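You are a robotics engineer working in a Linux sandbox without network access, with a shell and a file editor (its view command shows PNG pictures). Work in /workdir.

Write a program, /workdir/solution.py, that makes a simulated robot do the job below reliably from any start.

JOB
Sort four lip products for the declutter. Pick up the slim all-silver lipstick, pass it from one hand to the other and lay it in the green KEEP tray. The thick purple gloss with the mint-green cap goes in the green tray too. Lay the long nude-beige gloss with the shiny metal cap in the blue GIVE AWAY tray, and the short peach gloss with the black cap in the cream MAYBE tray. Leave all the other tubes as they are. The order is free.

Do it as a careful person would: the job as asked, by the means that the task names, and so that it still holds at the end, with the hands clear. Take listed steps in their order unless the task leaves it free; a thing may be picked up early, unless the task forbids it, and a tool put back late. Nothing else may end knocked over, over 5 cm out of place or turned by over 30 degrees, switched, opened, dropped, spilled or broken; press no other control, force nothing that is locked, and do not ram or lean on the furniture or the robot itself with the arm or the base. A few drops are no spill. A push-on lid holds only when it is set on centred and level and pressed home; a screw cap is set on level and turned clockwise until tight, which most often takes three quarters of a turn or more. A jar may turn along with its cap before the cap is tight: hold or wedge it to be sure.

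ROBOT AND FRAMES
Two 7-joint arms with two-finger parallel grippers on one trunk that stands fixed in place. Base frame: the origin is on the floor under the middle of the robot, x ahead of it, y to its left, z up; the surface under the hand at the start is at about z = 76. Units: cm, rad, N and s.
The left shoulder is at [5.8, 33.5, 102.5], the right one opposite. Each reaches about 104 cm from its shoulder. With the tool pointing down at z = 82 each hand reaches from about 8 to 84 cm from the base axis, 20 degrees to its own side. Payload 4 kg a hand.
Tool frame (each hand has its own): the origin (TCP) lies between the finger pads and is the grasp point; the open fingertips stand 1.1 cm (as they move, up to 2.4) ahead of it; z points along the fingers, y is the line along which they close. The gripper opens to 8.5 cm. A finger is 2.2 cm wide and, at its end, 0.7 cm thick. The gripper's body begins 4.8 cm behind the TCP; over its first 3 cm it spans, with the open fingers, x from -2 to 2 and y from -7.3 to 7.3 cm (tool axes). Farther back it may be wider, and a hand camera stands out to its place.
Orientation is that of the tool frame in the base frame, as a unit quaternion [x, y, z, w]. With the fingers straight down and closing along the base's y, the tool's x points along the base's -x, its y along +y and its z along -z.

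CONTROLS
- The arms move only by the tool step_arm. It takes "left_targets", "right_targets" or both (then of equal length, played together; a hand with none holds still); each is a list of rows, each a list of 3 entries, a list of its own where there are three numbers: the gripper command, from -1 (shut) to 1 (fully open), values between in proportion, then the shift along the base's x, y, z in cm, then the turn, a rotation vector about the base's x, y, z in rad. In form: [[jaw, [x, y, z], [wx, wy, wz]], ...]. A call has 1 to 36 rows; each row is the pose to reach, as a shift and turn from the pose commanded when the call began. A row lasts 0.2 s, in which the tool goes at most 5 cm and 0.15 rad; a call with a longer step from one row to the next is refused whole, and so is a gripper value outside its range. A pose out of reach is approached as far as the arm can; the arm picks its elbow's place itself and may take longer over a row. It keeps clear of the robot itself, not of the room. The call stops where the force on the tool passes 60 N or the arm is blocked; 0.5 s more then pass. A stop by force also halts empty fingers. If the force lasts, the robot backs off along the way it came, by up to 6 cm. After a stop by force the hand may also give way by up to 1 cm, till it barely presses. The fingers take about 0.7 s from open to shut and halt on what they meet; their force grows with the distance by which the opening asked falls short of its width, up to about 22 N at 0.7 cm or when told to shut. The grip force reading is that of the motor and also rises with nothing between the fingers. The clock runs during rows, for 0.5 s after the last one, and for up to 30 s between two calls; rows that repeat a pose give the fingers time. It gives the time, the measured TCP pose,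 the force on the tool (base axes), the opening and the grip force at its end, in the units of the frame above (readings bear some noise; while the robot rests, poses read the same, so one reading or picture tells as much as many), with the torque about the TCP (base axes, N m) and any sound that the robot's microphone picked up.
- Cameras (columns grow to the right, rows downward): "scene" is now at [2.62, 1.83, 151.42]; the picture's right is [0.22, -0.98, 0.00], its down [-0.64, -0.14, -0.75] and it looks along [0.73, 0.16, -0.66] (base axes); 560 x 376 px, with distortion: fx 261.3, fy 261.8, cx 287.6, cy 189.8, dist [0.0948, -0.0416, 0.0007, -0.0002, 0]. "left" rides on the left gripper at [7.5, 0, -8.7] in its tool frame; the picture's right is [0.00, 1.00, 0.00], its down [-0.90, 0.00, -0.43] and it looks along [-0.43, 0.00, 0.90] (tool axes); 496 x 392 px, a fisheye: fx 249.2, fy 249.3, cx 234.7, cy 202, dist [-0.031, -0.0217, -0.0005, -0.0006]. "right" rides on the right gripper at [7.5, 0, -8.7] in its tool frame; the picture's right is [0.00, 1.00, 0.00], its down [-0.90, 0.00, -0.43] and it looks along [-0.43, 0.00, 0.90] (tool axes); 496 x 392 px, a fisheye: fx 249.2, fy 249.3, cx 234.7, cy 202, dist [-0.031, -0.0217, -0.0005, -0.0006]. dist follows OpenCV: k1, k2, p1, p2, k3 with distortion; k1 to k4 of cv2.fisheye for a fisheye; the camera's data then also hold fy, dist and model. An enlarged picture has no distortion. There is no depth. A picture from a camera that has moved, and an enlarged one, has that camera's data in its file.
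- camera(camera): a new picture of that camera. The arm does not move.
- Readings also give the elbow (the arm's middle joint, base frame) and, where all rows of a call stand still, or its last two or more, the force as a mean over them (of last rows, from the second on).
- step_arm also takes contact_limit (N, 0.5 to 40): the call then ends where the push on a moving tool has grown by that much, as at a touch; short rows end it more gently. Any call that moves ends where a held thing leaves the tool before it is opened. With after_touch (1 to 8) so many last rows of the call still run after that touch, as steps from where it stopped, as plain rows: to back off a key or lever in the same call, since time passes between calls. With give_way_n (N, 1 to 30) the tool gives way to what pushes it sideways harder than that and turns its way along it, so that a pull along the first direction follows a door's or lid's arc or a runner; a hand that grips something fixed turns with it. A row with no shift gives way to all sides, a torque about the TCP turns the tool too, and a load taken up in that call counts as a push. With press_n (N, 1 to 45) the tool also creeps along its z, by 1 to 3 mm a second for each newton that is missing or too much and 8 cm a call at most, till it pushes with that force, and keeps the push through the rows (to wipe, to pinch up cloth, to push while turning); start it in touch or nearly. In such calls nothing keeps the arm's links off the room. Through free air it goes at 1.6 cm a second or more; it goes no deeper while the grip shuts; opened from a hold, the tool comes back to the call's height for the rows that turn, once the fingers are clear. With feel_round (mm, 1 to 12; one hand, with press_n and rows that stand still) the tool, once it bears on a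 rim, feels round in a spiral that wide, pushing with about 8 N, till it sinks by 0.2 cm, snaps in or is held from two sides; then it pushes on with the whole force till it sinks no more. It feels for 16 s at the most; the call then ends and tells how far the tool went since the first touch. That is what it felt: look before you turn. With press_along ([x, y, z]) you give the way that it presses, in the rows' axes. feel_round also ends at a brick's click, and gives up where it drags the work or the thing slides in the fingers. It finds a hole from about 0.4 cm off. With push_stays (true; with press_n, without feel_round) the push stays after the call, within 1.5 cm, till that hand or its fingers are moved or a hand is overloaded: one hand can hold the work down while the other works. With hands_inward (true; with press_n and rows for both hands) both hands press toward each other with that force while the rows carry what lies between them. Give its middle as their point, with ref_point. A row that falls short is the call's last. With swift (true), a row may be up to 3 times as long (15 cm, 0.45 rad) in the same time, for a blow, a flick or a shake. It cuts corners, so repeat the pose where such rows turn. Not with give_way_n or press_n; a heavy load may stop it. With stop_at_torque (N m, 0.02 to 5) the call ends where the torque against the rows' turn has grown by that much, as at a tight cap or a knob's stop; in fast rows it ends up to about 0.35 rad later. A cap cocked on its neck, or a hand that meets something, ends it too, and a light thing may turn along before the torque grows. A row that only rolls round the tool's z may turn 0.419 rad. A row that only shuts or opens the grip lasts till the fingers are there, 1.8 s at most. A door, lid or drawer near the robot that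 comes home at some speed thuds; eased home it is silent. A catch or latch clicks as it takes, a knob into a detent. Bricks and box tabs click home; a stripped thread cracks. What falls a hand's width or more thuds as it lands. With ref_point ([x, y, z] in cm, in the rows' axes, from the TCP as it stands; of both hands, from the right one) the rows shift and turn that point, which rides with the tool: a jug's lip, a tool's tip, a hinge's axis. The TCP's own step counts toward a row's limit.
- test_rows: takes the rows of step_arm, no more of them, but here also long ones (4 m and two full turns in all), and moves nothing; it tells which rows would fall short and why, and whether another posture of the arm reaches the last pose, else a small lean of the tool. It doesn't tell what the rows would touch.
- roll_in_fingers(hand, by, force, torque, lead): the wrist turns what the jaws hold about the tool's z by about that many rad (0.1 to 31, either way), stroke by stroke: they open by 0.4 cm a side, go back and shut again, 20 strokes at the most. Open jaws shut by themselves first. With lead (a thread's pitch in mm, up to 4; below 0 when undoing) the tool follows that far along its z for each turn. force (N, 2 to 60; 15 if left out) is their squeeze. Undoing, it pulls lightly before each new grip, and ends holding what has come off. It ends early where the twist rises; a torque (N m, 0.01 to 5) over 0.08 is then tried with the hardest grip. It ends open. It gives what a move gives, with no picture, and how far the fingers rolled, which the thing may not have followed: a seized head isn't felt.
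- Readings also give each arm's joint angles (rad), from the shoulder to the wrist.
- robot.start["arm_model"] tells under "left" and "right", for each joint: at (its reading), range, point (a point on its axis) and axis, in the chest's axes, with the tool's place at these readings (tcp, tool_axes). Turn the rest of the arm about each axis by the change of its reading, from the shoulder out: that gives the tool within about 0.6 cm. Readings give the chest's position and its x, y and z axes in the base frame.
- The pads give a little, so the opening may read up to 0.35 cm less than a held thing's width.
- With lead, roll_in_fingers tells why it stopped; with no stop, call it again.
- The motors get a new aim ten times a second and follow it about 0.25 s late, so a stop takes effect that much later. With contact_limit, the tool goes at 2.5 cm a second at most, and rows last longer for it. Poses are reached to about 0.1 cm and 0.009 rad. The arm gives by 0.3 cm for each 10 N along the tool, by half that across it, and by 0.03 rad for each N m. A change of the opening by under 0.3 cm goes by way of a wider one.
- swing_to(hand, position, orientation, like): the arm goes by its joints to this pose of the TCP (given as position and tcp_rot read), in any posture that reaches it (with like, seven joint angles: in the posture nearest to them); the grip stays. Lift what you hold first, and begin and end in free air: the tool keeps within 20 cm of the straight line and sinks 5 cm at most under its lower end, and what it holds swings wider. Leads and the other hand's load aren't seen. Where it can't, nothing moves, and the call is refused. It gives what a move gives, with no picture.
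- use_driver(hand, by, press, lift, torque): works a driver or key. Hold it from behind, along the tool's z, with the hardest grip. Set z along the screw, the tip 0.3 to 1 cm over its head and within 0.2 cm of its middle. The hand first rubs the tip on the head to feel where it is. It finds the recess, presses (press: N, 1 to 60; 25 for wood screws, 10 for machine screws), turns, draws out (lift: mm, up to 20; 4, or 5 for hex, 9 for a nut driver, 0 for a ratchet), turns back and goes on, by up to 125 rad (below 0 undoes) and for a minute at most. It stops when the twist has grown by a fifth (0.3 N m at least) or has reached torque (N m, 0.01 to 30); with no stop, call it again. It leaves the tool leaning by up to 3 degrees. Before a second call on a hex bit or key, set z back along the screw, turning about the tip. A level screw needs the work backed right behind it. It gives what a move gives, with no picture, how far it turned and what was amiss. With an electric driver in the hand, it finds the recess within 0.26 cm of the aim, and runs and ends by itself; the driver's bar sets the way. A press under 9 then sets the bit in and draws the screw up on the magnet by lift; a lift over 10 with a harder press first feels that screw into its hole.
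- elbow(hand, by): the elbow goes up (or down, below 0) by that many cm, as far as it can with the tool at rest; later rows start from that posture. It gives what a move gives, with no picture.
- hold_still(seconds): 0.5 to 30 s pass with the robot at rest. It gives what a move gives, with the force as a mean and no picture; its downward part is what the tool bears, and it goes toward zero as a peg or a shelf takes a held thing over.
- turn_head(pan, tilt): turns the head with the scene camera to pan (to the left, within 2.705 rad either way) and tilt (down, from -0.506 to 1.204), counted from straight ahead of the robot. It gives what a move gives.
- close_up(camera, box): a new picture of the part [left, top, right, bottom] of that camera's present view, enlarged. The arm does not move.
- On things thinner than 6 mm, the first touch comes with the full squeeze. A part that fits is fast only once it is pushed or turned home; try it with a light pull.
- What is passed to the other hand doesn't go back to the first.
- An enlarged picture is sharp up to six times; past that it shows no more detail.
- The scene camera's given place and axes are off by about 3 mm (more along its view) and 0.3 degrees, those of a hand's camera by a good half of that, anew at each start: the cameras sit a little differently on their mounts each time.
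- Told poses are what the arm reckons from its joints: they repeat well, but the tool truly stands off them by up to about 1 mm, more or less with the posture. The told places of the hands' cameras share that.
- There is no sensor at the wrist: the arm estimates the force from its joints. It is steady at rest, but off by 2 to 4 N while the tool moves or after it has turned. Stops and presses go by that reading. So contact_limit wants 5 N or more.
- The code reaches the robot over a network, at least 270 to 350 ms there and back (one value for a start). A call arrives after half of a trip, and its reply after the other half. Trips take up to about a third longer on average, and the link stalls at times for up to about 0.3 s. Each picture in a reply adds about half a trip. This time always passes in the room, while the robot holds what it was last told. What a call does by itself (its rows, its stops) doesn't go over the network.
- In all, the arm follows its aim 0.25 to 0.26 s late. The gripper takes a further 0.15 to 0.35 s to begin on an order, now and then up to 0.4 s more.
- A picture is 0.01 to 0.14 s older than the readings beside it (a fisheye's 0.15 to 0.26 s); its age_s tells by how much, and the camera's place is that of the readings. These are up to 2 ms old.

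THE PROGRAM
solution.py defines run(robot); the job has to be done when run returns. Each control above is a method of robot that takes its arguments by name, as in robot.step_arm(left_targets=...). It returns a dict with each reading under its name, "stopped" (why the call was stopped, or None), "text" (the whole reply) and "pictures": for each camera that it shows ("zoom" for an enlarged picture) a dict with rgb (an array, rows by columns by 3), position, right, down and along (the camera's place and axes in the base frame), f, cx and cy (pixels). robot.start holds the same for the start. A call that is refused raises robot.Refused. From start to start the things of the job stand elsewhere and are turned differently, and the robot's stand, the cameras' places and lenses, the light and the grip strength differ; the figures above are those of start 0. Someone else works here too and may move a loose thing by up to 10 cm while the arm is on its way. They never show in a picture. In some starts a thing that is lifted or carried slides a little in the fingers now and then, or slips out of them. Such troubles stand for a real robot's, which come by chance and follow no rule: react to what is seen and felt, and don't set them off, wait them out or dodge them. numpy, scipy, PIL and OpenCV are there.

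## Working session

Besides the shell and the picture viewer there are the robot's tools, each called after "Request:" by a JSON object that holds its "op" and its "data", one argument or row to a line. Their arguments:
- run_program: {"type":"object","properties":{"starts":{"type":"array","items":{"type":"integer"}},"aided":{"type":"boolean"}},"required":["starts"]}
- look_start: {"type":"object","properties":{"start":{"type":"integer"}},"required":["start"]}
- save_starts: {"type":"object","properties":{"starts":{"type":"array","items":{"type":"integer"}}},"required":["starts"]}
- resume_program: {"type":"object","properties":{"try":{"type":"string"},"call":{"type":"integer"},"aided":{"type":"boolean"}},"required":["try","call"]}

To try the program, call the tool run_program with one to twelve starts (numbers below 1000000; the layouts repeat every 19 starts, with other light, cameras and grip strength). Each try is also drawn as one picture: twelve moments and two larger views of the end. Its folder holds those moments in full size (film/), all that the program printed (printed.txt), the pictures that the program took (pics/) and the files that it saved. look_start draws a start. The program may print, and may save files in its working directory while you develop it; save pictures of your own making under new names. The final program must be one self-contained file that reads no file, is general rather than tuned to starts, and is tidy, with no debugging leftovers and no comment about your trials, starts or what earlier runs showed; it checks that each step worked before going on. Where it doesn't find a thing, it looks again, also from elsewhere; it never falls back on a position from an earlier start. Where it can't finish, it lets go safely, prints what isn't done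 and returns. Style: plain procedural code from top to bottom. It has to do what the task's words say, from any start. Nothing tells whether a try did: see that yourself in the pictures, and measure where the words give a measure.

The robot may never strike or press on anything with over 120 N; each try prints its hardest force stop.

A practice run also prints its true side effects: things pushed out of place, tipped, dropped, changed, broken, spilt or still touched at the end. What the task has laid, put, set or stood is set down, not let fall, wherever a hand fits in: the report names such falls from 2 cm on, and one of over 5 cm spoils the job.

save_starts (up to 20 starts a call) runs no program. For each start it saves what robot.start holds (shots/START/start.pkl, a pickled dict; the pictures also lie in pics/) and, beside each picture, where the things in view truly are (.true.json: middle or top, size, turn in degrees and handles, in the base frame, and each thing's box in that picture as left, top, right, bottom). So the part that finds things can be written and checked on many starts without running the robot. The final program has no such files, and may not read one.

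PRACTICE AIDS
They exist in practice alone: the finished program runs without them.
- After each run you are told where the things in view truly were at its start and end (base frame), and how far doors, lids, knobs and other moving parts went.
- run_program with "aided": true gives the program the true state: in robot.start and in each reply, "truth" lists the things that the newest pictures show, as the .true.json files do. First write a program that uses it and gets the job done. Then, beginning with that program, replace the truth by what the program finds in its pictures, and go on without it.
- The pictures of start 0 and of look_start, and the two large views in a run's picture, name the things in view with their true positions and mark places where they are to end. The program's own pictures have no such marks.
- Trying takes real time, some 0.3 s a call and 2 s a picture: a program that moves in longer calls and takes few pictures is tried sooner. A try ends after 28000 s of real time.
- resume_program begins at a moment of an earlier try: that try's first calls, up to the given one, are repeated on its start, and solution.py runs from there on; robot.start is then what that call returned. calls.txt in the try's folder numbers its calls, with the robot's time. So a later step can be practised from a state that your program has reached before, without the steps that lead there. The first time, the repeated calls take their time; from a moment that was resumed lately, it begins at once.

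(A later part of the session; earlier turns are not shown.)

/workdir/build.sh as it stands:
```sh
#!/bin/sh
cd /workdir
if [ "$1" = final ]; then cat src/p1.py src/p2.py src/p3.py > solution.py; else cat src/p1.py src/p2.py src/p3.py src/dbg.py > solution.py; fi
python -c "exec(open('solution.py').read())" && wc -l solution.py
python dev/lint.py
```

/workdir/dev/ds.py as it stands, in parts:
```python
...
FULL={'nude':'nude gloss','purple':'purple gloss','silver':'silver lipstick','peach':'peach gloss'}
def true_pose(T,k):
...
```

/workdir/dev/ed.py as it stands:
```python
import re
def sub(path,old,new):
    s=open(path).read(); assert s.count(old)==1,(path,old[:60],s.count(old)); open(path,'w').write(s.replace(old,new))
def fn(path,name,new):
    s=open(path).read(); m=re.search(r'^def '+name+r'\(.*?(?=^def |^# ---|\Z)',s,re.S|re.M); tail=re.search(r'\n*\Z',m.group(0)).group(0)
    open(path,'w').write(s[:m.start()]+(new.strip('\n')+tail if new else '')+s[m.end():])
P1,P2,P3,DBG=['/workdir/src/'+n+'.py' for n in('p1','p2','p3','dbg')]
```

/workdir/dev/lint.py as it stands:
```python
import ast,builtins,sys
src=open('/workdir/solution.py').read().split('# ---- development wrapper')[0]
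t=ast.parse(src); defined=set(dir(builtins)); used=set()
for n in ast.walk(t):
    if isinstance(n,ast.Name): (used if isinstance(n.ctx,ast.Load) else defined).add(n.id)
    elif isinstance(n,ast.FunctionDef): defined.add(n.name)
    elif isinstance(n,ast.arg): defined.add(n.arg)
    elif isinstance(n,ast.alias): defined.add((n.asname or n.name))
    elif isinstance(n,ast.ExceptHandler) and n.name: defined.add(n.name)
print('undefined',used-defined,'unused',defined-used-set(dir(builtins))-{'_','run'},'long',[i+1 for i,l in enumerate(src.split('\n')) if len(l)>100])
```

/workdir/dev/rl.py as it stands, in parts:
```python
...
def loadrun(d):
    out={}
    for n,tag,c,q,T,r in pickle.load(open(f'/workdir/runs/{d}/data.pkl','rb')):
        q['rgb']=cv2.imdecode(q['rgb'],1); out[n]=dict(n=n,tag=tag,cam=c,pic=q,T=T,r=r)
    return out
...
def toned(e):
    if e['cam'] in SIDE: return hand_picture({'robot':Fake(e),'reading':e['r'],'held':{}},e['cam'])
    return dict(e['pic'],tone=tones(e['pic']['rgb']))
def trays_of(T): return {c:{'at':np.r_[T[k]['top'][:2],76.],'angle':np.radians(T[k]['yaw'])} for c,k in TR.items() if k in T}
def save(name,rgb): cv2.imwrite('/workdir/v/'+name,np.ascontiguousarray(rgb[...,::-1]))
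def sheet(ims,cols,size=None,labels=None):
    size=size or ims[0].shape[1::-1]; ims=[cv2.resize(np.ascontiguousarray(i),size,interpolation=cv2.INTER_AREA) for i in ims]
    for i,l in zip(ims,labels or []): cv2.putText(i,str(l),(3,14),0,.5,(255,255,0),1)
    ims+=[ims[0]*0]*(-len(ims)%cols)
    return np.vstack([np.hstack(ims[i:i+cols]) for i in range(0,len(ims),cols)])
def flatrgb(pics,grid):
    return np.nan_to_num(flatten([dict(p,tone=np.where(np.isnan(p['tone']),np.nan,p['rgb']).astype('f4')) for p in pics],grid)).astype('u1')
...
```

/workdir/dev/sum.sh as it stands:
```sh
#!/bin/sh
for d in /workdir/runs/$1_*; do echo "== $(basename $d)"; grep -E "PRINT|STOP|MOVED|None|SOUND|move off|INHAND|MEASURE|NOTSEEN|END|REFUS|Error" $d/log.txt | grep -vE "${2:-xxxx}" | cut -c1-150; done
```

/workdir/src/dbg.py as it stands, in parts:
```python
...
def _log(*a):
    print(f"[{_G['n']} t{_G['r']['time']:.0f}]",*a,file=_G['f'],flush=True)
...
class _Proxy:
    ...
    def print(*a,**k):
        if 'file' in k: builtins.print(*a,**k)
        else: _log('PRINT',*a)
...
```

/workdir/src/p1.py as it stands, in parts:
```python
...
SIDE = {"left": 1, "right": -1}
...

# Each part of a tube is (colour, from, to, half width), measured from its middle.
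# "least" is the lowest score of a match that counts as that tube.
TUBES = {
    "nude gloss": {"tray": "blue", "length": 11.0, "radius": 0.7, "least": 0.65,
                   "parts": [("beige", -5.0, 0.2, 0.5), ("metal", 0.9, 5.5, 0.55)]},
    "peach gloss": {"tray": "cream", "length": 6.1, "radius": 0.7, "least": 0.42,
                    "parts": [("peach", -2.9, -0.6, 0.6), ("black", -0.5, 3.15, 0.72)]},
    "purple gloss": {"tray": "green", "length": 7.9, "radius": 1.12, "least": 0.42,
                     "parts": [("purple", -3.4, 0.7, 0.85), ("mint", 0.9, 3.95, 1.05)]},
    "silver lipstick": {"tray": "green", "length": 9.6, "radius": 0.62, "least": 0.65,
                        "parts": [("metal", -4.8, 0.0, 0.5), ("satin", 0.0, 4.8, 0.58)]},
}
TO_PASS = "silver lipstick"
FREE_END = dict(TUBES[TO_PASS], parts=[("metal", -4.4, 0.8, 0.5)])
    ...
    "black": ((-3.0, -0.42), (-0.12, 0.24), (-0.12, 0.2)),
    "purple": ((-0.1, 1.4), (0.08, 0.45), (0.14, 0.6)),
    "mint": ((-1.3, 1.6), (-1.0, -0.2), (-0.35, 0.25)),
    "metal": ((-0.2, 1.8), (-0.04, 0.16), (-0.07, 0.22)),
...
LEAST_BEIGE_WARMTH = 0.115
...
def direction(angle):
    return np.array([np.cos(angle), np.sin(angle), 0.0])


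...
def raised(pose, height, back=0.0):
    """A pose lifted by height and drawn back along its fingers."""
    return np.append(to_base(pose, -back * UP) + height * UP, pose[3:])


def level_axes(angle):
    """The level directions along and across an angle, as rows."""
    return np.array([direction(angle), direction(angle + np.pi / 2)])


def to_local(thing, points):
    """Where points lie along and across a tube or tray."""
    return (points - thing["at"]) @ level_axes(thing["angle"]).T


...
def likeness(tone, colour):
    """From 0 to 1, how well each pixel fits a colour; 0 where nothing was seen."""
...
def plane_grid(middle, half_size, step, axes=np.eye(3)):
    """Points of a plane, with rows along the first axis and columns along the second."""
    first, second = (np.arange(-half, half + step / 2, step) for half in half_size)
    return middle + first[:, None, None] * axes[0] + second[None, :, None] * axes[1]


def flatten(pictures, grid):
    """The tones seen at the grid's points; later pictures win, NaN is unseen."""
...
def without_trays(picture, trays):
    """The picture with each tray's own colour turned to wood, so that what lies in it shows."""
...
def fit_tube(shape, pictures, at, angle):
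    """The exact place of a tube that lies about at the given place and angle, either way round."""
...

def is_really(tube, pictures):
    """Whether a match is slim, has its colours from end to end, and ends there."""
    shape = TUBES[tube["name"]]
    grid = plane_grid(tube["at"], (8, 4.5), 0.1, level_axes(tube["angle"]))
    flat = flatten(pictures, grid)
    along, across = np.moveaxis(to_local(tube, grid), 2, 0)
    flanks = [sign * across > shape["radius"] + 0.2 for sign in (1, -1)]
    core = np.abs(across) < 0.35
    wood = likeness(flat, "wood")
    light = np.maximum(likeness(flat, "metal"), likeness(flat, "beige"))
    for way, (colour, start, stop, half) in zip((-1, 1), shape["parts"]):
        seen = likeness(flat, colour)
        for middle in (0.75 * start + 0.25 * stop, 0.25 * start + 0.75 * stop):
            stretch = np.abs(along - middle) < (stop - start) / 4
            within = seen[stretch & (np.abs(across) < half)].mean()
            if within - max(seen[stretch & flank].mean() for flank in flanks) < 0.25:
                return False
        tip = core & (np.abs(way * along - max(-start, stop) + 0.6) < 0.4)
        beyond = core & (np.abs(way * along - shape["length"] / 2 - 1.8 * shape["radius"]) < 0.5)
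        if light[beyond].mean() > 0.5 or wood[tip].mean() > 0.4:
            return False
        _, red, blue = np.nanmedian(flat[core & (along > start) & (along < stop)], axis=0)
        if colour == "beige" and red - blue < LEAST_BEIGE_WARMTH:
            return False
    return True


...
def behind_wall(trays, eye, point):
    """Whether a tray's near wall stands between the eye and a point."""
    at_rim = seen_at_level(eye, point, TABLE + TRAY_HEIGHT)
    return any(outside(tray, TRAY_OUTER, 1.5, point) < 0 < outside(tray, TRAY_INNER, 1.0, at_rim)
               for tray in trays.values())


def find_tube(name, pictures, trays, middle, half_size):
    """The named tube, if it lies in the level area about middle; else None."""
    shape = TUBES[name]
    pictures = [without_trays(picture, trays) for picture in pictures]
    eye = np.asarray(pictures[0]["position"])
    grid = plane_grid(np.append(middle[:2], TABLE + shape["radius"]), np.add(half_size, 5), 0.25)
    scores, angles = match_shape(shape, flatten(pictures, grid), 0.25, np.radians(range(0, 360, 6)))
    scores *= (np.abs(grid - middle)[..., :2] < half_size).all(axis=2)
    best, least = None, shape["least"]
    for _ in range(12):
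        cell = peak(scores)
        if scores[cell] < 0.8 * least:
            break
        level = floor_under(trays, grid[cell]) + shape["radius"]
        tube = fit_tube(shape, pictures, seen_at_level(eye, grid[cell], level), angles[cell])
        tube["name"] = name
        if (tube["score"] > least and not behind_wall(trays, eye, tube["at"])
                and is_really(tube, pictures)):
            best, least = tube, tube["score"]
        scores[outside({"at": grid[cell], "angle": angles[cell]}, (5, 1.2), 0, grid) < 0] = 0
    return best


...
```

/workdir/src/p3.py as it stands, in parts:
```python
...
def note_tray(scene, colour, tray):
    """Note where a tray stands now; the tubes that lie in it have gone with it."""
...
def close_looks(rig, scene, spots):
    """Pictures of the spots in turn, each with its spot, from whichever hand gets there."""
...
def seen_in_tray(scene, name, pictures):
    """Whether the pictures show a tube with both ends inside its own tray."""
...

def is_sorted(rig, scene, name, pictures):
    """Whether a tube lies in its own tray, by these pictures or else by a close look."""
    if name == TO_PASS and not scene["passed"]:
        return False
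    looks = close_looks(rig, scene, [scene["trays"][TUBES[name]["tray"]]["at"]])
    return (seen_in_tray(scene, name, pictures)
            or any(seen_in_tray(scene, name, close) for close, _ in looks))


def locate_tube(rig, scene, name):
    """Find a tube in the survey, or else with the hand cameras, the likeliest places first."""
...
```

```bash
cd /workdir/dev && cat > why.py <<'E'
from ds import *
import warnings; warnings.simplefilter('ignore')
def show(flat):
    L,rg,bg=np.moveaxis(np.nan_to_num(flat),2,0); g=L+4.3-(rg+bg)/3
    return np.clip(np.exp(np.dstack([g+rg,g,g+bg]))-8,0,255).astype('u1')
A,C=np.meshgrid(np.arange(-8,8.05,.1),np.arange(-4.5,4.55,.1),indexing='ij')
def feats(t,flat):
    s=TUBES[t['name']]; f=[t['score']]; slim=[]
    for colour,a,b,h in s['parts']:
        seen=likeness(flat,colour)
        for lo,hi in ((a,(a+b)/2),((a+b)/2,b)):
            st=(A>lo)&(A<hi); slim.append(seen[st&(abs(C)<h)].mean()-max(seen[st&(sg*C>s['radius']+.2)].mean() for sg in (1,-1)))
        f+=list(np.nanmedian(flat[(A>a)&(A<b)&(abs(C)<.7*h)],axis=0))
    return np.array(f+slim)
if __name__=='__main__':
  ims=[];lab=[]
  for a in sys.argv[1:]:
    d,n,k=a.split(':'); n=int(n); R=loadrun(d)
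    es=[R[n]] if R[n]['cam'] in SIDE else [R[n-4+i] for i in range(5)]
    T=es[-1]['T']; trays=trays_of(T); raw=[toned(e) for e in es]; pics=[without_trays(p,trays) for p in raw]
    tp=true_pose(T,k); t=max((fit_tube(TUBES[FULL[k]],pics,tp[0]+s*direction(tp[1]+np.pi/2),tp[1]) for s in(-.6,0,.6)),key=lambda t:t['score']); t['name']=FULL[k]
    g=plane_grid(t['at'],(8,4.5),.1,level_axes(t['angle'])); flat=flatten(pics,g)
    print(a,is_really(t,pics),behind_wall(trays,np.array(pics[0]['position']),t['at']),feats(t,flat),bool(find_tube(FULL[k],raw,trays,tp[0],(7,7))))
    ims+=[flatrgb(raw,g),show(flat)]; lab+=[a[9:],'']
  save('a.png',sheet(ims,8,(182,322),lab))
E
python why.py 012_start1916:54:purple 012_start1916:56:purple 012_start1909:47:peach 012_start1909:49:peach 012_start3800:102:silver 011_start4:120:purple 011_start4:111:nude 012_start1914:136:nude
```

```text
012_start1916:54:purple True False [ 0.38  1.25  0.04  0.11  1.38 -0.15  0.03  0.46  0.27  0.29  0.7 ] False
012_start1916:56:purple True False [ 0.92  0.58  0.33  0.34 -0.64 -0.3   0.03  0.98  0.94  0.86  0.95] True
012_start1909:47:peach False False [ 0.78  0.88  0.23 -0.04 -0.59  0.08 -0.02  0.52  0.87  0.72  0.79] False
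012_start1909:49:peach False False [ 0.78  0.87  0.23 -0.05 -0.58  0.08 -0.02  0.51  0.75  0.72  0.78] False
012_start3800:102:silver False False [ 0.52  1.19  0.03 -0.01  1.13  0.02 -0.01 -0.03  0.59  0.71  0.59] False
011_start4:120:purple False False [ 0.57  0.97  0.    0.16  0.33 -0.46  0.    0.29  0.59  0.83  0.87] False
011_start4:111:nude True False [ 0.44  0.74  0.2   0.02  0.25 -0.01  0.29  0.77  0.76  0.26  0.3 ] False
012_start1914:136:nude True False [0.63 0.83 0.2  0.02 0.3  0.   0.25 0.72 0.82 0.43 0.54] False
```

View /workdir/v/a.png

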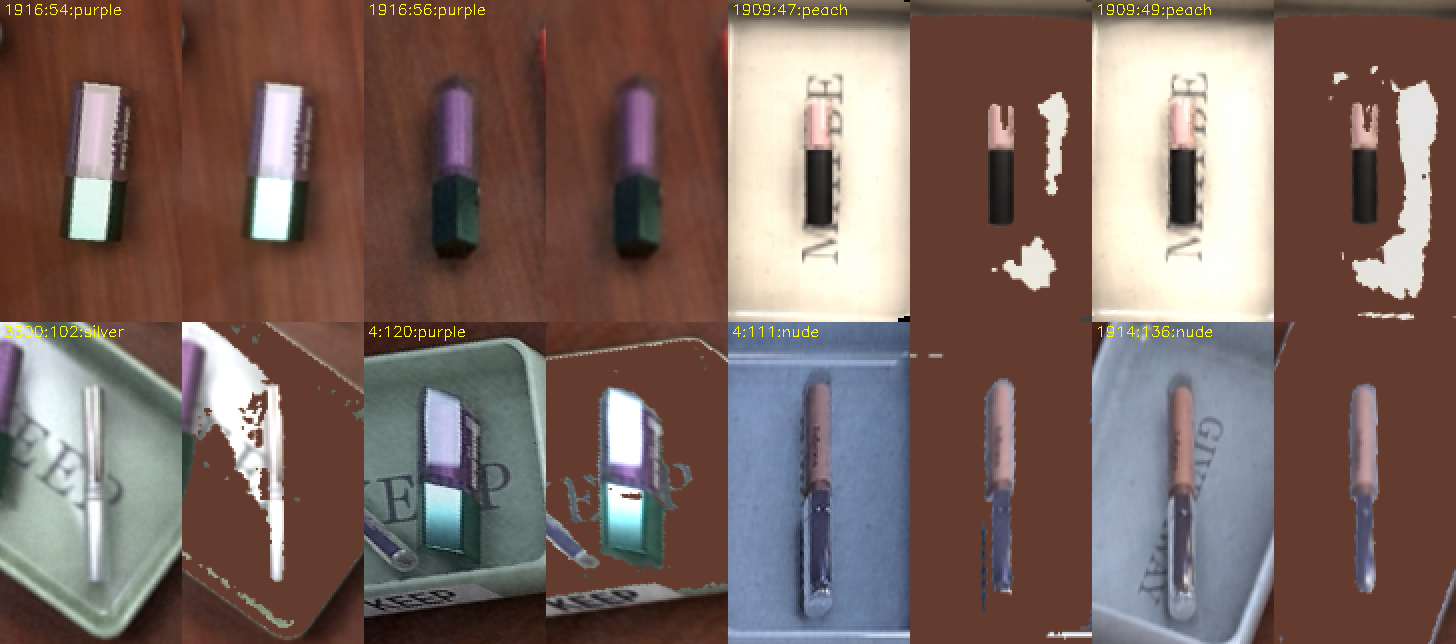

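```bash
cd /workdir/dev && python - <<'E'
from ed import *
s=open(P1).read(); a=s.index('# Each part of a tube'); b=s.index('TO_PASS = ')
open(P1,'w').write(s[:a]+'''# Each part of a tube is (colour, from, to, half width), measured from its middle.
# A tube that has look-alikes on the table must match more strictly.
TUBES = {
    "nude gloss": {"tray": "blue", "length": 11.0, "radius": 0.7, "lookalikes": True,
                   "parts": [("beige", -5.0, 0.2, 0.5), ("metal", 0.9, 5.5, 0.55)]},
    "peach gloss": {"tray": "cream", "length": 6.1, "radius": 0.7, "lookalikes": False,
                    "parts": [("peach", -2.9, -0.6, 0.6), ("black", -0.5, 3.15, 0.72)]},
    "purple gloss": {"tray": "green", "length": 7.9, "radius": 1.12, "lookalikes": False,
                     "parts": [("purple", -3.4, 0.7, 0.85), ("mint", 0.9, 3.95, 1.05)]},
    "silver lipstick": {"tray": "green", "length": 9.6, "radius": 0.62, "lookalikes": True,
                        "parts": [("metal", -4.8, 0.0, 0.5), ("satin", 0.0, 4.8, 0.58)]},
}
'''+s[b:])
sub(P1,'None, shape["least"]','None, 0.65 if shape["lookalikes"] else 0.42')
sub(P1,'"purple": ((-0.1, 1.4), (0.08, 0.45), (0.14, 0.6))','"purple": ((-0.1, 1.4), (0.06, 0.45), (0.13, 0.6))')
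sub(P1,'(-1.0, -0.2), (-0.35, 0.25)','(-1.0, -0.17), (-0.35, 0.25)')
fn(P1,'is_really','''
def is_really(tube, pictures):
    """Whether a match is slim and evenly coloured, and is not a longer, shorter or greyer tube."""
    shape = TUBES[tube["name"]]
    grid = plane_grid(tube["at"], (8, 4.5), 0.1, level_axes(tube["angle"]))
    flat = flatten(pictures, grid)
    along, across = np.moveaxis(to_local(tube, grid), 2, 0)
    flanks = [sign * across > shape["radius"] + 0.2 for sign in (1, -1)]
    core = np.abs(across) < 0.35
    wood = likeness(flat, "wood")
    light = np.maximum(likeness(flat, "metal"), likeness(flat, "beige"))
    grey = flat[..., 1] - flat[..., 2] < LEAST_BEIGE_WARMTH
    for way, (colour, start, stop, half) in zip((-1, 1), shape["parts"]):
        seen = likeness(flat, colour)
        for middle in (0.75 * start + 0.25 * stop, 0.25 * start + 0.75 * stop):
            stretch = np.abs(along - middle) < (stop - start) / 4
            within = seen[stretch & (np.abs(across) < half)].mean()
            if within - max(seen[stretch & flank].mean() for flank in flanks) < 0.25:
                return False
        tip = core & (np.abs(way * along - max(-start, stop) + 0.6) < 0.4)
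        beyond = core & (np.abs(way * along - shape["length"] / 2 - 1.2) < 0.5)
        greyer = colour == "beige" and grey[core & (along > start) & (along < stop)].mean() > 0.5
        if shape["lookalikes"] and (light[beyond].mean() > 0.5 or wood[tip].mean() > 0.4 or greyer):
            return False
    return True
''')
fn(P3,'is_sorted','''
def is_sorted(rig, scene, name, pictures):
    """Whether a tube lies in its own tray, by these pictures or else by close looks."""
    if name == TO_PASS and not scene["passed"]:
        return False
    if seen_in_tray(scene, name, pictures):
        return True
    spots = scene["trays"][TUBES[name]["tray"]]["at"] + [[0, 0, 0], [-3, 6, 0], [-3, -6, 0]]
    return any(seen_in_tray(scene, name, close) for close, _ in close_looks(rig, scene, spots))
''')
open('/workdir/src/inject.py','w').write('''
_I={'rng':None,'drops':0,'trays':0}
def _rng():
    if _I['rng'] is None: _I['rng']=np.random.default_rng(int(_tm.time()*1000)%100000)
    return _I['rng']
_play=play
def play(rig,hand,path,**k):
    far=np.linalg.norm((path[-1]-path[0])[:2])
    if hand in rig['held'] and far>8 and _I['drops']<4 and _rng().random()<0.5:
        _I['drops']+=1
        d=np.linalg.norm((np.array(path)-path[0])[:,:2],axis=1); i=int(np.clip(np.searchsorted(np.maximum.accumulate(d),_rng().uniform(.1,1)*far),2,len(path)-2))
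        _play(rig,hand,path[:i],**k); o=rig['opening'][hand]; _log('INJECT drop',rig['held'][hand]['name'],path[i][:3])
        rig['opening'][hand]=min(o+3,8.5); _play(rig,hand,[path[i-1]]*3+[path[i]]*2)
        up=[raised(p,2) for p in path[i:]]
        _play(rig,hand,[path[i]]+up); rig['opening'][hand]=o
        return _play(rig,hand,[up[-1]]*3+[path[-1]]*2)
    return _play(rig,hand,path,**k)
_lt=locate_tube
def locate_tube(rig,scene,name):
    t=_lt(rig,scene,name)
    if _rng().random()<0.25 and not _I.get(name):
        _I[name]=1; s=_rng().uniform(4,10)*direction(_rng().uniform(0,7)); t=dict(t,at=t['at']+s,angle=t['angle']+_rng().uniform(-.6,.6)); _log('INJECT shift',name,s)
    return t
_li=lay_in_tray
def lay_in_tray(rig,scene,hand):
    if _rng().random()<0.3 and _I['trays']<2:
        _I['trays']+=1; c=TUBES[rig['held'][hand]['name']]['tray']; t=scene['trays'][c]; s=_rng().uniform(4,10)*direction(_rng().uniform(1.5,4.8))
        note_tray(scene,c,dict(at=t['at']+s,angle=t['angle']+_rng().uniform(-.4,.4))); _log('INJECT tray',c,s)
    return _li(rig,scene,hand)
''')
E
cd /workdir && sed -i 's/src\/dbg.py >/src\/dbg.py $1 >/' build.sh && sed -i 's/INHAND|MEASURE/INHAND|INJECT|MEASURE/' dev/sum.sh && ./build.sh src/inject.py
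```

```text
1174 solution.py
undefined set() unused set() long []
```

Request:
{"op": "run_program", "data": {
  "starts": [3801,3802,3805,3808,3810,3813],
  "aided": true
}}

```text
start 3801: the program ran to its end; ended at 574 s after 229 calls; force stops 0; side effects: none; picture: runs/013_start3801/film.png
truly, at the start (base frame, cm): slim cherry lipstick middle [62.0, 0.4, 76.6], turned -22.0 degrees; keep tray top [84.7, 28.7, 76.4], turned 19.0 degrees; orchid shimmer lip gloss middle [67.5, -12.1, 77.1], turned -14.0 degrees; nude lip gloss middle [52.9, -11.5, 76.7], turned -174.0 degrees; give away tray top [83.9, -18.3, 76.4], turned 8.0 degrees; peach mini lip gloss middle [59.0, 21.3, 76.7], turned -39.0 degrees; maybe tray top [83.5, 7.9, 76.4], turned -16.0 degrees; nude lip gloss wand middle [53.1, -13.4, 76.7], turned -174.0 degrees; clear lip gloss wand middle [60.3, -12.1, 76.7], turned 176.0 degrees; pink mini lip gloss middle [60.1, 20.3, 76.6], turned -39.0 degrees; peach mini lip gloss wand middle [60.0, 22.5, 76.7], turned -39.0 degrees; coral lip gloss middle [61.7, -13.2, 76.7], turned -4.0 degrees; clear lip gloss middle [60.4, -10.2, 76.7], turned 176.0 degrees; pink mini lip gloss wand middle [60.9, 21.3, 76.6], turned -39.0 degrees; dusty rose lip gloss middle [61.9, 20.3, 76.7], turned -40.0 degrees; plum lip gloss middle [62.7, 18.9, 76.7], turned -40.0 degrees
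truly, at the end (base frame, cm): slim cherry lipstick middle [80.3, 28.2, 77.0], turned 126.0 degrees; keep tray top [84.7, 28.7, 76.4], turned 19.0 degrees; orchid shimmer lip gloss middle [89.4, 27.8, 77.4], turned 79.0 degrees; nude lip gloss middle [83.7, -18.9, 77.1], turned 97.0 degrees; give away tray top [83.9, -18.3, 76.4], turned 8.0 degrees; peach mini lip gloss middle [80.7, 6.8, 77.1], turned -53.0 degrees; maybe tray top [83.5, 7.9, 76.4], turned -16.0 degrees; glass of water middle [50.0, -50.0, 80.6], turned -90.0 degrees; makeup brush middle [56.0, -39.0, 77.6], turned -10.0 degrees; swatch tile middle [58.0, 50.5, 76.3], turned -87.0 degrees; digital scale tare button middle [57.0, -66.4, 77.9], slid to -0.0 (shut 0.0, open 0.2); pink mini lip gloss wand middle [60.9, 21.3, 76.6], turned -39.0 degrees; pink mini lip gloss middle [60.1, 20.3, 76.6], turned -39.0 degrees; dusty rose lip gloss wand middle [63.0, 21.6, 76.7], turned -40.0 degrees; dusty rose lip gloss middle [61.9, 20.3, 76.7], turned -40.0 degrees; digital scale middle [66.0, -61.5, 76.9], turned -94.0 degrees
truly, parts that move: digital scale tare button slides from 0 (shut) to 2 (open) mm: -0 at the start, -0 to -0 on the way, -0 at the end; spray button slides from 0 (shut) to 6 (open) mm: -0 at the start, -0 to -0 on the way, -0 at the end; pocket mirror lid turns from 0 (shut) to 125 (open) degrees: -0 at the start, -0 to -0 on the way, -0 at the end; lip palette lid turns from 0 (shut) to 125 (open) degrees: -0 at the start, -0 to -0 on the way, -0 at the end

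start 3802: the program ran to its end; ended at 404 s after 171 calls; force stops 0; side effects: none; picture: runs/013_start3802/film.png
truly, at the start (base frame, cm): slim cherry lipstick middle [62.0, -9.6, 76.6], turned -22.0 degrees; keep tray top [76.9, 22.4, 76.4], turned 176.0 degrees; orchid shimmer lip gloss middle [67.5, -22.1, 77.1], turned -14.0 degrees; nude lip gloss middle [52.9, -21.5, 76.7], turned -174.0 degrees; give away tray top [84.0, -31.0, 76.4], turned 20.0 degrees; peach mini lip gloss middle [59.0, 11.3, 76.7], turned -39.0 degrees; maybe tray top [77.0, -4.8, 76.4], turned 83.0 degrees; nude lip gloss wand middle [53.1, -23.4, 76.7], turned -174.0 degrees; peach mini lip gloss wand middle [60.0, 12.5, 76.7], turned -39.0 degrees; pink mini lip gloss middle [60.1, 10.3, 76.6], turned -39.0 degrees; pink mini lip gloss wand middle [60.9, 11.3, 76.6], turned -39.0 degrees; dusty rose lip gloss middle [61.9, 10.3, 76.7], turned -40.0 degrees; clear lip gloss wand middle [60.3, -22.1, 76.7], turned 176.0 degrees; plum lip gloss middle [62.7, 8.9, 76.7], turned -40.0 degrees; dusty rose lip gloss wand middle [63.0, 11.6, 76.7], turned -40.0 degrees; coral lip gloss middle [61.7, -23.2, 76.7], turned -4.0 degrees
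truly, at the end (base frame, cm): slim cherry lipstick middle [76.0, 19.6, 77.0], turned 129.0 degrees; keep tray top [76.9, 22.4, 76.4], turned 176.0 degrees; orchid shimmer lip gloss middle [73.3, 21.9, 77.4], turned -35.0 degrees; nude lip gloss middle [84.6, -31.4, 77.1], turned 84.0 degrees; give away tray top [84.0, -31.0, 76.4], turned 20.0 degrees; peach mini lip gloss middle [76.8, -4.6, 77.1], turned -4.0 degrees; maybe tray top [77.0, -4.8, 76.4], turned 83.0 degrees; swatch tile middle [58.0, 40.5, 76.3], turned -87.0 degrees; glass of water middle [50.0, -60.0, 80.6], turned -90.0 degrees; makeup brush middle [56.0, -49.0, 77.6], turned -10.0 degrees; clear lip gloss wand middle [60.3, -22.1, 76.7], turned 176.0 degrees; coral lip gloss middle [61.7, -23.2, 76.7], turned -4.0 degrees; cotton pad middle [60.3, 63.6, 76.3], its own corners [[57.1, 69.0, 76.3], [55.4, 60.8, 76.3], [63.5, 58.2, 76.3], [65.2, 66.6, 76.3]], 100% lying open; clear lip gloss middle [60.4, -20.2, 76.7], turned 176.0 degrees; dispenser dish middle [71.5, 61.5, 85.1], slid to -0.0 (shut 0.0, open 0.8); coral lip gloss wand middle [61.9, -21.4, 76.7], turned -4.0 degrees
truly, parts that move: dispenser dish slides from 0 (shut) to 8 (open) mm: -0 at the start, -0 to -0 on the way, -0 at the end; spray button slides from 0 (shut) to 6 (open) mm: -0 at the start, -0 to -0 on the way, -0 at the end; pocket mirror lid turns from 0 (shut) to 125 (open) degrees: -0 at the start, -0 to -0 on the way, -0 at the end; lip palette lid turns from 0 (shut) to 125 (open) degrees: -0 at the start, -0 to -0 on the way, -0 at the end

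start 3805: the program ran to its end; ended at 468 s after 185 calls; force stops 0; side effects: none; picture: runs/013_start3805/film.png
truly, at the start (base frame, cm): slim cherry lipstick middle [62.0, -4.6, 76.6], turned -22.0 degrees; keep tray top [76.1, 20.7, 76.4], turned -92.0 degrees; orchid shimmer lip gloss middle [67.5, -17.1, 77.1], turned -14.0 degrees; nude lip gloss middle [52.9, -16.5, 76.7], turned -174.0 degrees; give away tray top [85.2, -19.5, 76.4], turned 92.0 degrees; peach mini lip gloss middle [59.0, 16.3, 76.7], turned -39.0 degrees; maybe tray top [86.2, 0.0, 76.4], turned -91.0 degrees; nude lip gloss wand middle [53.1, -18.4, 76.7], turned -174.0 degrees; clear lip gloss wand middle [60.3, -17.1, 76.7], turned 176.0 degrees; coral lip gloss middle [61.7, -18.2, 76.7], turned -4.0 degrees; clear lip gloss middle [60.4, -15.2, 76.7], turned 176.0 degrees; coral lip gloss wand middle [61.9, -16.4, 76.7], turned -4.0 degrees; pink mini lip gloss middle [60.1, 15.3, 76.6], turned -39.0 degrees; peach mini lip gloss wand middle [60.0, 17.5, 76.7], turned -39.0 degrees; dusty rose lip gloss middle [61.9, 15.3, 76.7], turned -40.0 degrees; pink mini lip gloss wand middle [60.9, 16.3, 76.6], turned -39.0 degrees
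truly, at the end (base frame, cm): slim cherry lipstick middle [74.5, 20.8, 77.0], turned 138.0 degrees; keep tray top [76.1, 20.7, 76.4], turned -92.0 degrees; orchid shimmer lip gloss middle [73.7, 15.8, 77.4], turned -81.0 degrees; nude lip gloss middle [88.8, -19.9, 77.1], turned -15.0 degrees; give away tray top [85.2, -19.5, 76.4], turned 92.0 degrees; peach mini lip gloss middle [85.6, 0.3, 77.1], turned -11.0 degrees; maybe tray top [86.2, 0.0, 76.4], turned -91.0 degrees; glass of water middle [50.0, -55.0, 80.6], turned -90.0 degrees; makeup brush middle [56.0, -44.0, 77.6], turned -10.0 degrees; swatch tile middle [58.0, 45.5, 76.3], turned -87.0 degrees; clear lip gloss wand middle [60.3, -17.1, 76.7], turned 176.0 degrees; coral lip gloss middle [61.7, -18.2, 76.7], turned -4.0 degrees; pink mini lip gloss wand middle [60.9, 16.3, 76.6], turned -39.0 degrees; spray button middle [80.0, -44.0, 89.2], slid to -0.0 (shut 0.0, open 0.6); digital scale tare button middle [57.0, -71.4, 77.9], slid to -0.0 (shut 0.0, open 0.2); pink mini lip gloss middle [60.1, 15.3, 76.6], turned -39.0 degrees
truly, parts that move: spray button slides from 0 (shut) to 6 (open) mm: -0 at the start, -0 to -0 on the way, -0 at the end; pocket mirror lid turns from 0 (shut) to 125 (open) degrees: -0 at the start, -0 to -0 on the way, -0 at the end; digital scale tare button slides from 0 (shut) to 2 (open) mm: -0 at the start, -0 to -0 on the way, -0 at the end; lip palette lid turns from 0 (shut) to 125 (open) degrees: -0 at the start, -0 to -0 on the way, -0 at the end

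start 3808: the program ran to its end; ended at 754 s after 340 calls; force stops 0; side effects: gloss clear was pushed out of place; picture: runs/013_start3808/film.png
truly, at the start (base frame, cm): slim cherry lipstick middle [62.0, -4.6, 76.6], turned -22.0 degrees; keep tray top [80.1, 15.9, 76.4], turned 84.0 degrees; orchid shimmer lip gloss middle [67.5, -17.1, 77.1], turned -14.0 degrees; nude lip gloss middle [52.9, -16.5, 76.7], turned -174.0 degrees; give away tray top [81.7, -23.0, 76.4], turned -143.0 degrees; peach mini lip gloss middle [59.0, 16.3, 76.7], turned -39.0 degrees; maybe tray top [77.3, -1.8, 76.4], turned -171.0 degrees; pink mini lip gloss middle [60.1, 15.3, 76.6], turned -39.0 degrees; dusty rose lip gloss middle [61.9, 15.3, 76.7], turned -40.0 degrees; peach mini lip gloss wand middle [60.0, 17.5, 76.7], turned -39.0 degrees; plum lip gloss middle [62.7, 13.9, 76.7], turned -40.0 degrees; pink mini lip gloss wand middle [60.9, 16.3, 76.6], turned -39.0 degrees; pearl lip oil middle [63.6, 10.8, 76.9], turned -40.0 degrees; nude lip gloss wand middle [53.1, -18.4, 76.7], turned -174.0 degrees; slim lilac lip gloss middle [64.1, 13.6, 76.5], turned -41.0 degrees; dusty rose lip gloss wand middle [63.0, 16.6, 76.7], turned -40.0 degrees
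truly, at the end (base frame, cm): slim cherry lipstick middle [78.4, 17.3, 77.0], turned 120.0 degrees; keep tray top [80.1, 15.9, 76.4], turned 84.0 degrees; orchid shimmer lip gloss middle [78.7, 12.6, 77.5], turned -66.0 degrees; nude lip gloss middle [76.8, -21.3, 78.1], turned 142.0 degrees; give away tray top [81.2, -22.7, 76.4], turned -145.0 degrees; peach mini lip gloss middle [75.6, -3.2, 77.1], turned -60.0 degrees; maybe tray top [77.3, -1.8, 76.4], turned -171.0 degrees; glass of water middle [50.0, -55.0, 80.6], turned -90.0 degrees; makeup brush middle [56.0, -44.0, 77.6], turned -10.0 degrees; swatch tile middle [58.0, 45.5, 76.3], turned -87.0 degrees; clear lip gloss wand middle [49.1, -14.8, 76.7], turned -11.0 degrees; clear lip gloss middle [49.5, -12.9, 76.7], turned -11.0 degrees; coral lip gloss middle [63.3, -18.3, 76.7], turned 177.0 degrees; pink mini lip gloss wand middle [60.9, 16.3, 76.6], turned -39.0 degrees; spray button middle [80.0, -44.0, 89.2], slid to -0.0 (shut 0.0, open 0.6); digital scale tare button middle [57.0, -71.4, 77.9], slid to -0.0 (shut 0.0, open 0.2)
truly, parts that move: spray button slides from 0 (shut) to 6 (open) mm: -0 at the start, -0 to -0 on the way, -0 at the end; pocket mirror lid turns from 0 (shut) to 125 (open) degrees: -0 at the start, -0 to -0 on the way, -0 at the end; digital scale tare button slides from 0 (shut) to 2 (open) mm: -0 at the start, -0 to -0 on the way, -0 at the end

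start 3810: the program ran to its end; ended at 444 s after 183 calls; force stops 0; side effects: none; picture: runs/013_start3810/film.png
truly, at the start (base frame, cm): slim cherry lipstick middle [67.0, -4.6, 76.6], turned -22.0 degrees; keep tray top [95.0, 20.7, 76.4], turned 94.0 degrees; orchid shimmer lip gloss middle [72.5, -17.1, 77.1], turned -14.0 degrees; nude lip gloss middle [57.9, -16.5, 76.7], turned -174.0 degrees; give away tray top [79.8, -30.6, 76.4], turned 176.0 degrees; peach mini lip gloss middle [64.0, 16.3, 76.7], turned -39.0 degrees; maybe tray top [84.3, 0.6, 76.4], turned 2.0 degrees; nude lip gloss wand middle [58.1, -18.4, 76.7], turned -174.0 degrees; pink mini lip gloss middle [65.1, 15.3, 76.6], turned -39.0 degrees; peach mini lip gloss wand middle [65.0, 17.5, 76.7], turned -39.0 degrees; dusty rose lip gloss middle [66.9, 15.3, 76.7], turned -40.0 degrees; pink mini lip gloss wand middle [65.9, 16.3, 76.6], turned -39.0 degrees; plum lip gloss middle [67.7, 13.8, 76.7], turned -40.0 degrees; pearl lip oil middle [68.6, 10.8, 76.9], turned -40.0 degrees; slim lilac lip gloss middle [69.1, 13.6, 76.5], turned -41.0 degrees; dusty rose lip gloss wand middle [68.0, 16.6, 76.7], turned -40.0 degrees
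truly, at the end (base frame, cm): slim cherry lipstick middle [92.6, 18.8, 77.0], turned 59.0 degrees; keep tray top [95.0, 20.7, 76.4], turned 94.0 degrees; orchid shimmer lip gloss middle [96.0, 22.9, 77.5], turned 90.0 degrees; nude lip gloss middle [81.3, -30.6, 77.1], turned 90.0 degrees; give away tray top [79.8, -30.6, 76.4], turned 176.0 degrees; peach mini lip gloss middle [81.1, -1.4, 77.1], turned -36.0 degrees; maybe tray top [84.3, 0.6, 76.4], turned 2.0 degrees; glass of water middle [55.0, -55.0, 80.6], turned -90.0 degrees; makeup brush middle [61.0, -44.0, 77.6], turned -10.0 degrees; swatch tile middle [63.0, 45.5, 76.3], turned -87.0 degrees; clear lip gloss wand middle [65.3, -17.1, 76.7], turned 176.0 degrees; coral lip gloss middle [66.7, -18.2, 76.7], turned -4.0 degrees; digital scale tare button middle [62.0, -71.4, 77.9], slid to -0.0 (shut 0.0, open 0.2); pink mini lip gloss wand middle [65.9, 16.3, 76.6], turned -39.0 degrees; pink mini lip gloss middle [65.1, 15.3, 76.6], turned -39.0 degrees; cotton pad middle [65.3, 68.6, 76.3], its own corners [[62.1, 74.0, 76.3], [60.4, 65.8, 76.3], [68.5, 63.2, 76.3], [70.2, 71.6, 76.3]], 100% lying open
truly, parts that move: digital scale tare button slides from 0 (shut) to 2 (open) mm: -0 at the start, -0 to -0 on the way, -0 at the end; spray button slides from 0 (shut) to 6 (open) mm: -0 at the start, -0 to -0 on the way, -0 at the end

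start 3813: the program ran to its end; ended at 621 s after 250 calls; force stops 0; side effects: none; picture: runs/013_start3813/film.png
truly, at the start (base frame, cm): slim cherry lipstick middle [67.0, -9.6, 76.6], turned -22.0 degrees; keep tray top [92.4, 19.5, 76.4], turned 73.0 degrees; orchid shimmer lip gloss middle [72.5, -22.1, 77.1], turned -14.0 degrees; nude lip gloss middle [57.9, -21.5, 76.7], turned -174.0 degrees; give away tray top [83.0, -24.7, 76.4], turned 87.0 degrees; peach mini lip gloss middle [64.0, 11.3, 76.7], turned -39.0 degrees; maybe tray top [92.7, -3.5, 76.4], turned -159.0 degrees; peach mini lip gloss wand middle [65.0, 12.5, 76.7], turned -39.0 degrees; nude lip gloss wand middle [58.1, -23.4, 76.7], turned -174.0 degrees; pink mini lip gloss middle [65.1, 10.3, 76.6], turned -39.0 degrees; pink mini lip gloss wand middle [65.9, 11.3, 76.6], turned -39.0 degrees; dusty rose lip gloss middle [66.9, 10.3, 76.7], turned -40.0 degrees; dusty rose lip gloss wand middle [68.0, 11.6, 76.7], turned -40.0 degrees; plum lip gloss middle [67.7, 8.8, 76.7], turned -40.0 degrees; clear lip gloss middle [65.4, -20.2, 76.7], turned 176.0 degrees; clear lip gloss wand middle [65.3, -22.1, 76.7], turned 176.0 degrees
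truly, at the end (base frame, cm): slim cherry lipstick middle [91.8, 21.8, 77.0], turned 108.0 degrees; keep tray top [92.4, 19.5, 76.4], turned 73.0 degrees; orchid shimmer lip gloss middle [91.9, 17.9, 77.5], turned 101.0 degrees; nude lip gloss middle [82.2, -25.6, 77.1], turned -25.0 degrees; give away tray top [83.0, -24.7, 76.4], turned 87.0 degrees; peach mini lip gloss middle [89.5, -4.7, 77.1], turned -73.0 degrees; maybe tray top [92.7, -3.5, 76.4], turned -159.0 degrees; glass of water middle [55.0, -60.0, 80.6], turned -90.0 degrees; swatch tile middle [63.0, 40.5, 76.3], turned -87.0 degrees; makeup brush middle [61.0, -49.0, 77.6], turned -10.0 degrees; clear lip gloss wand middle [65.8, -21.9, 76.7], turned 171.0 degrees; cotton pad middle [65.3, 63.6, 76.3], its own corners [[62.1, 69.0, 76.3], [60.4, 60.8, 76.3], [68.5, 58.2, 76.3], [70.2, 66.6, 76.3]], 100% lying open; coral lip gloss middle [68.5, -23.4, 76.7], turned 173.0 degrees; clear lip gloss middle [66.1, -20.0, 76.7], turned 171.0 degrees; dispenser dish middle [76.5, 61.5, 85.1], slid to -0.0 (shut 0.0, open 0.8); coral lip gloss wand middle [68.8, -21.6, 76.7], turned 173.0 degrees
truly, parts that move: spray button slides from 0 (shut) to 6 (open) mm: -0 at the start, -0 to -0 on the way, -0 at the end; dispenser dish slides from 0 (shut) to 8 (open) mm: -0 at the start, -0 to -0 on the way, -0 at the end; lip palette lid turns from 0 (shut) to 125 (open) degrees: -0 at the start, -0 to -0 on the way, -0 at the end
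```

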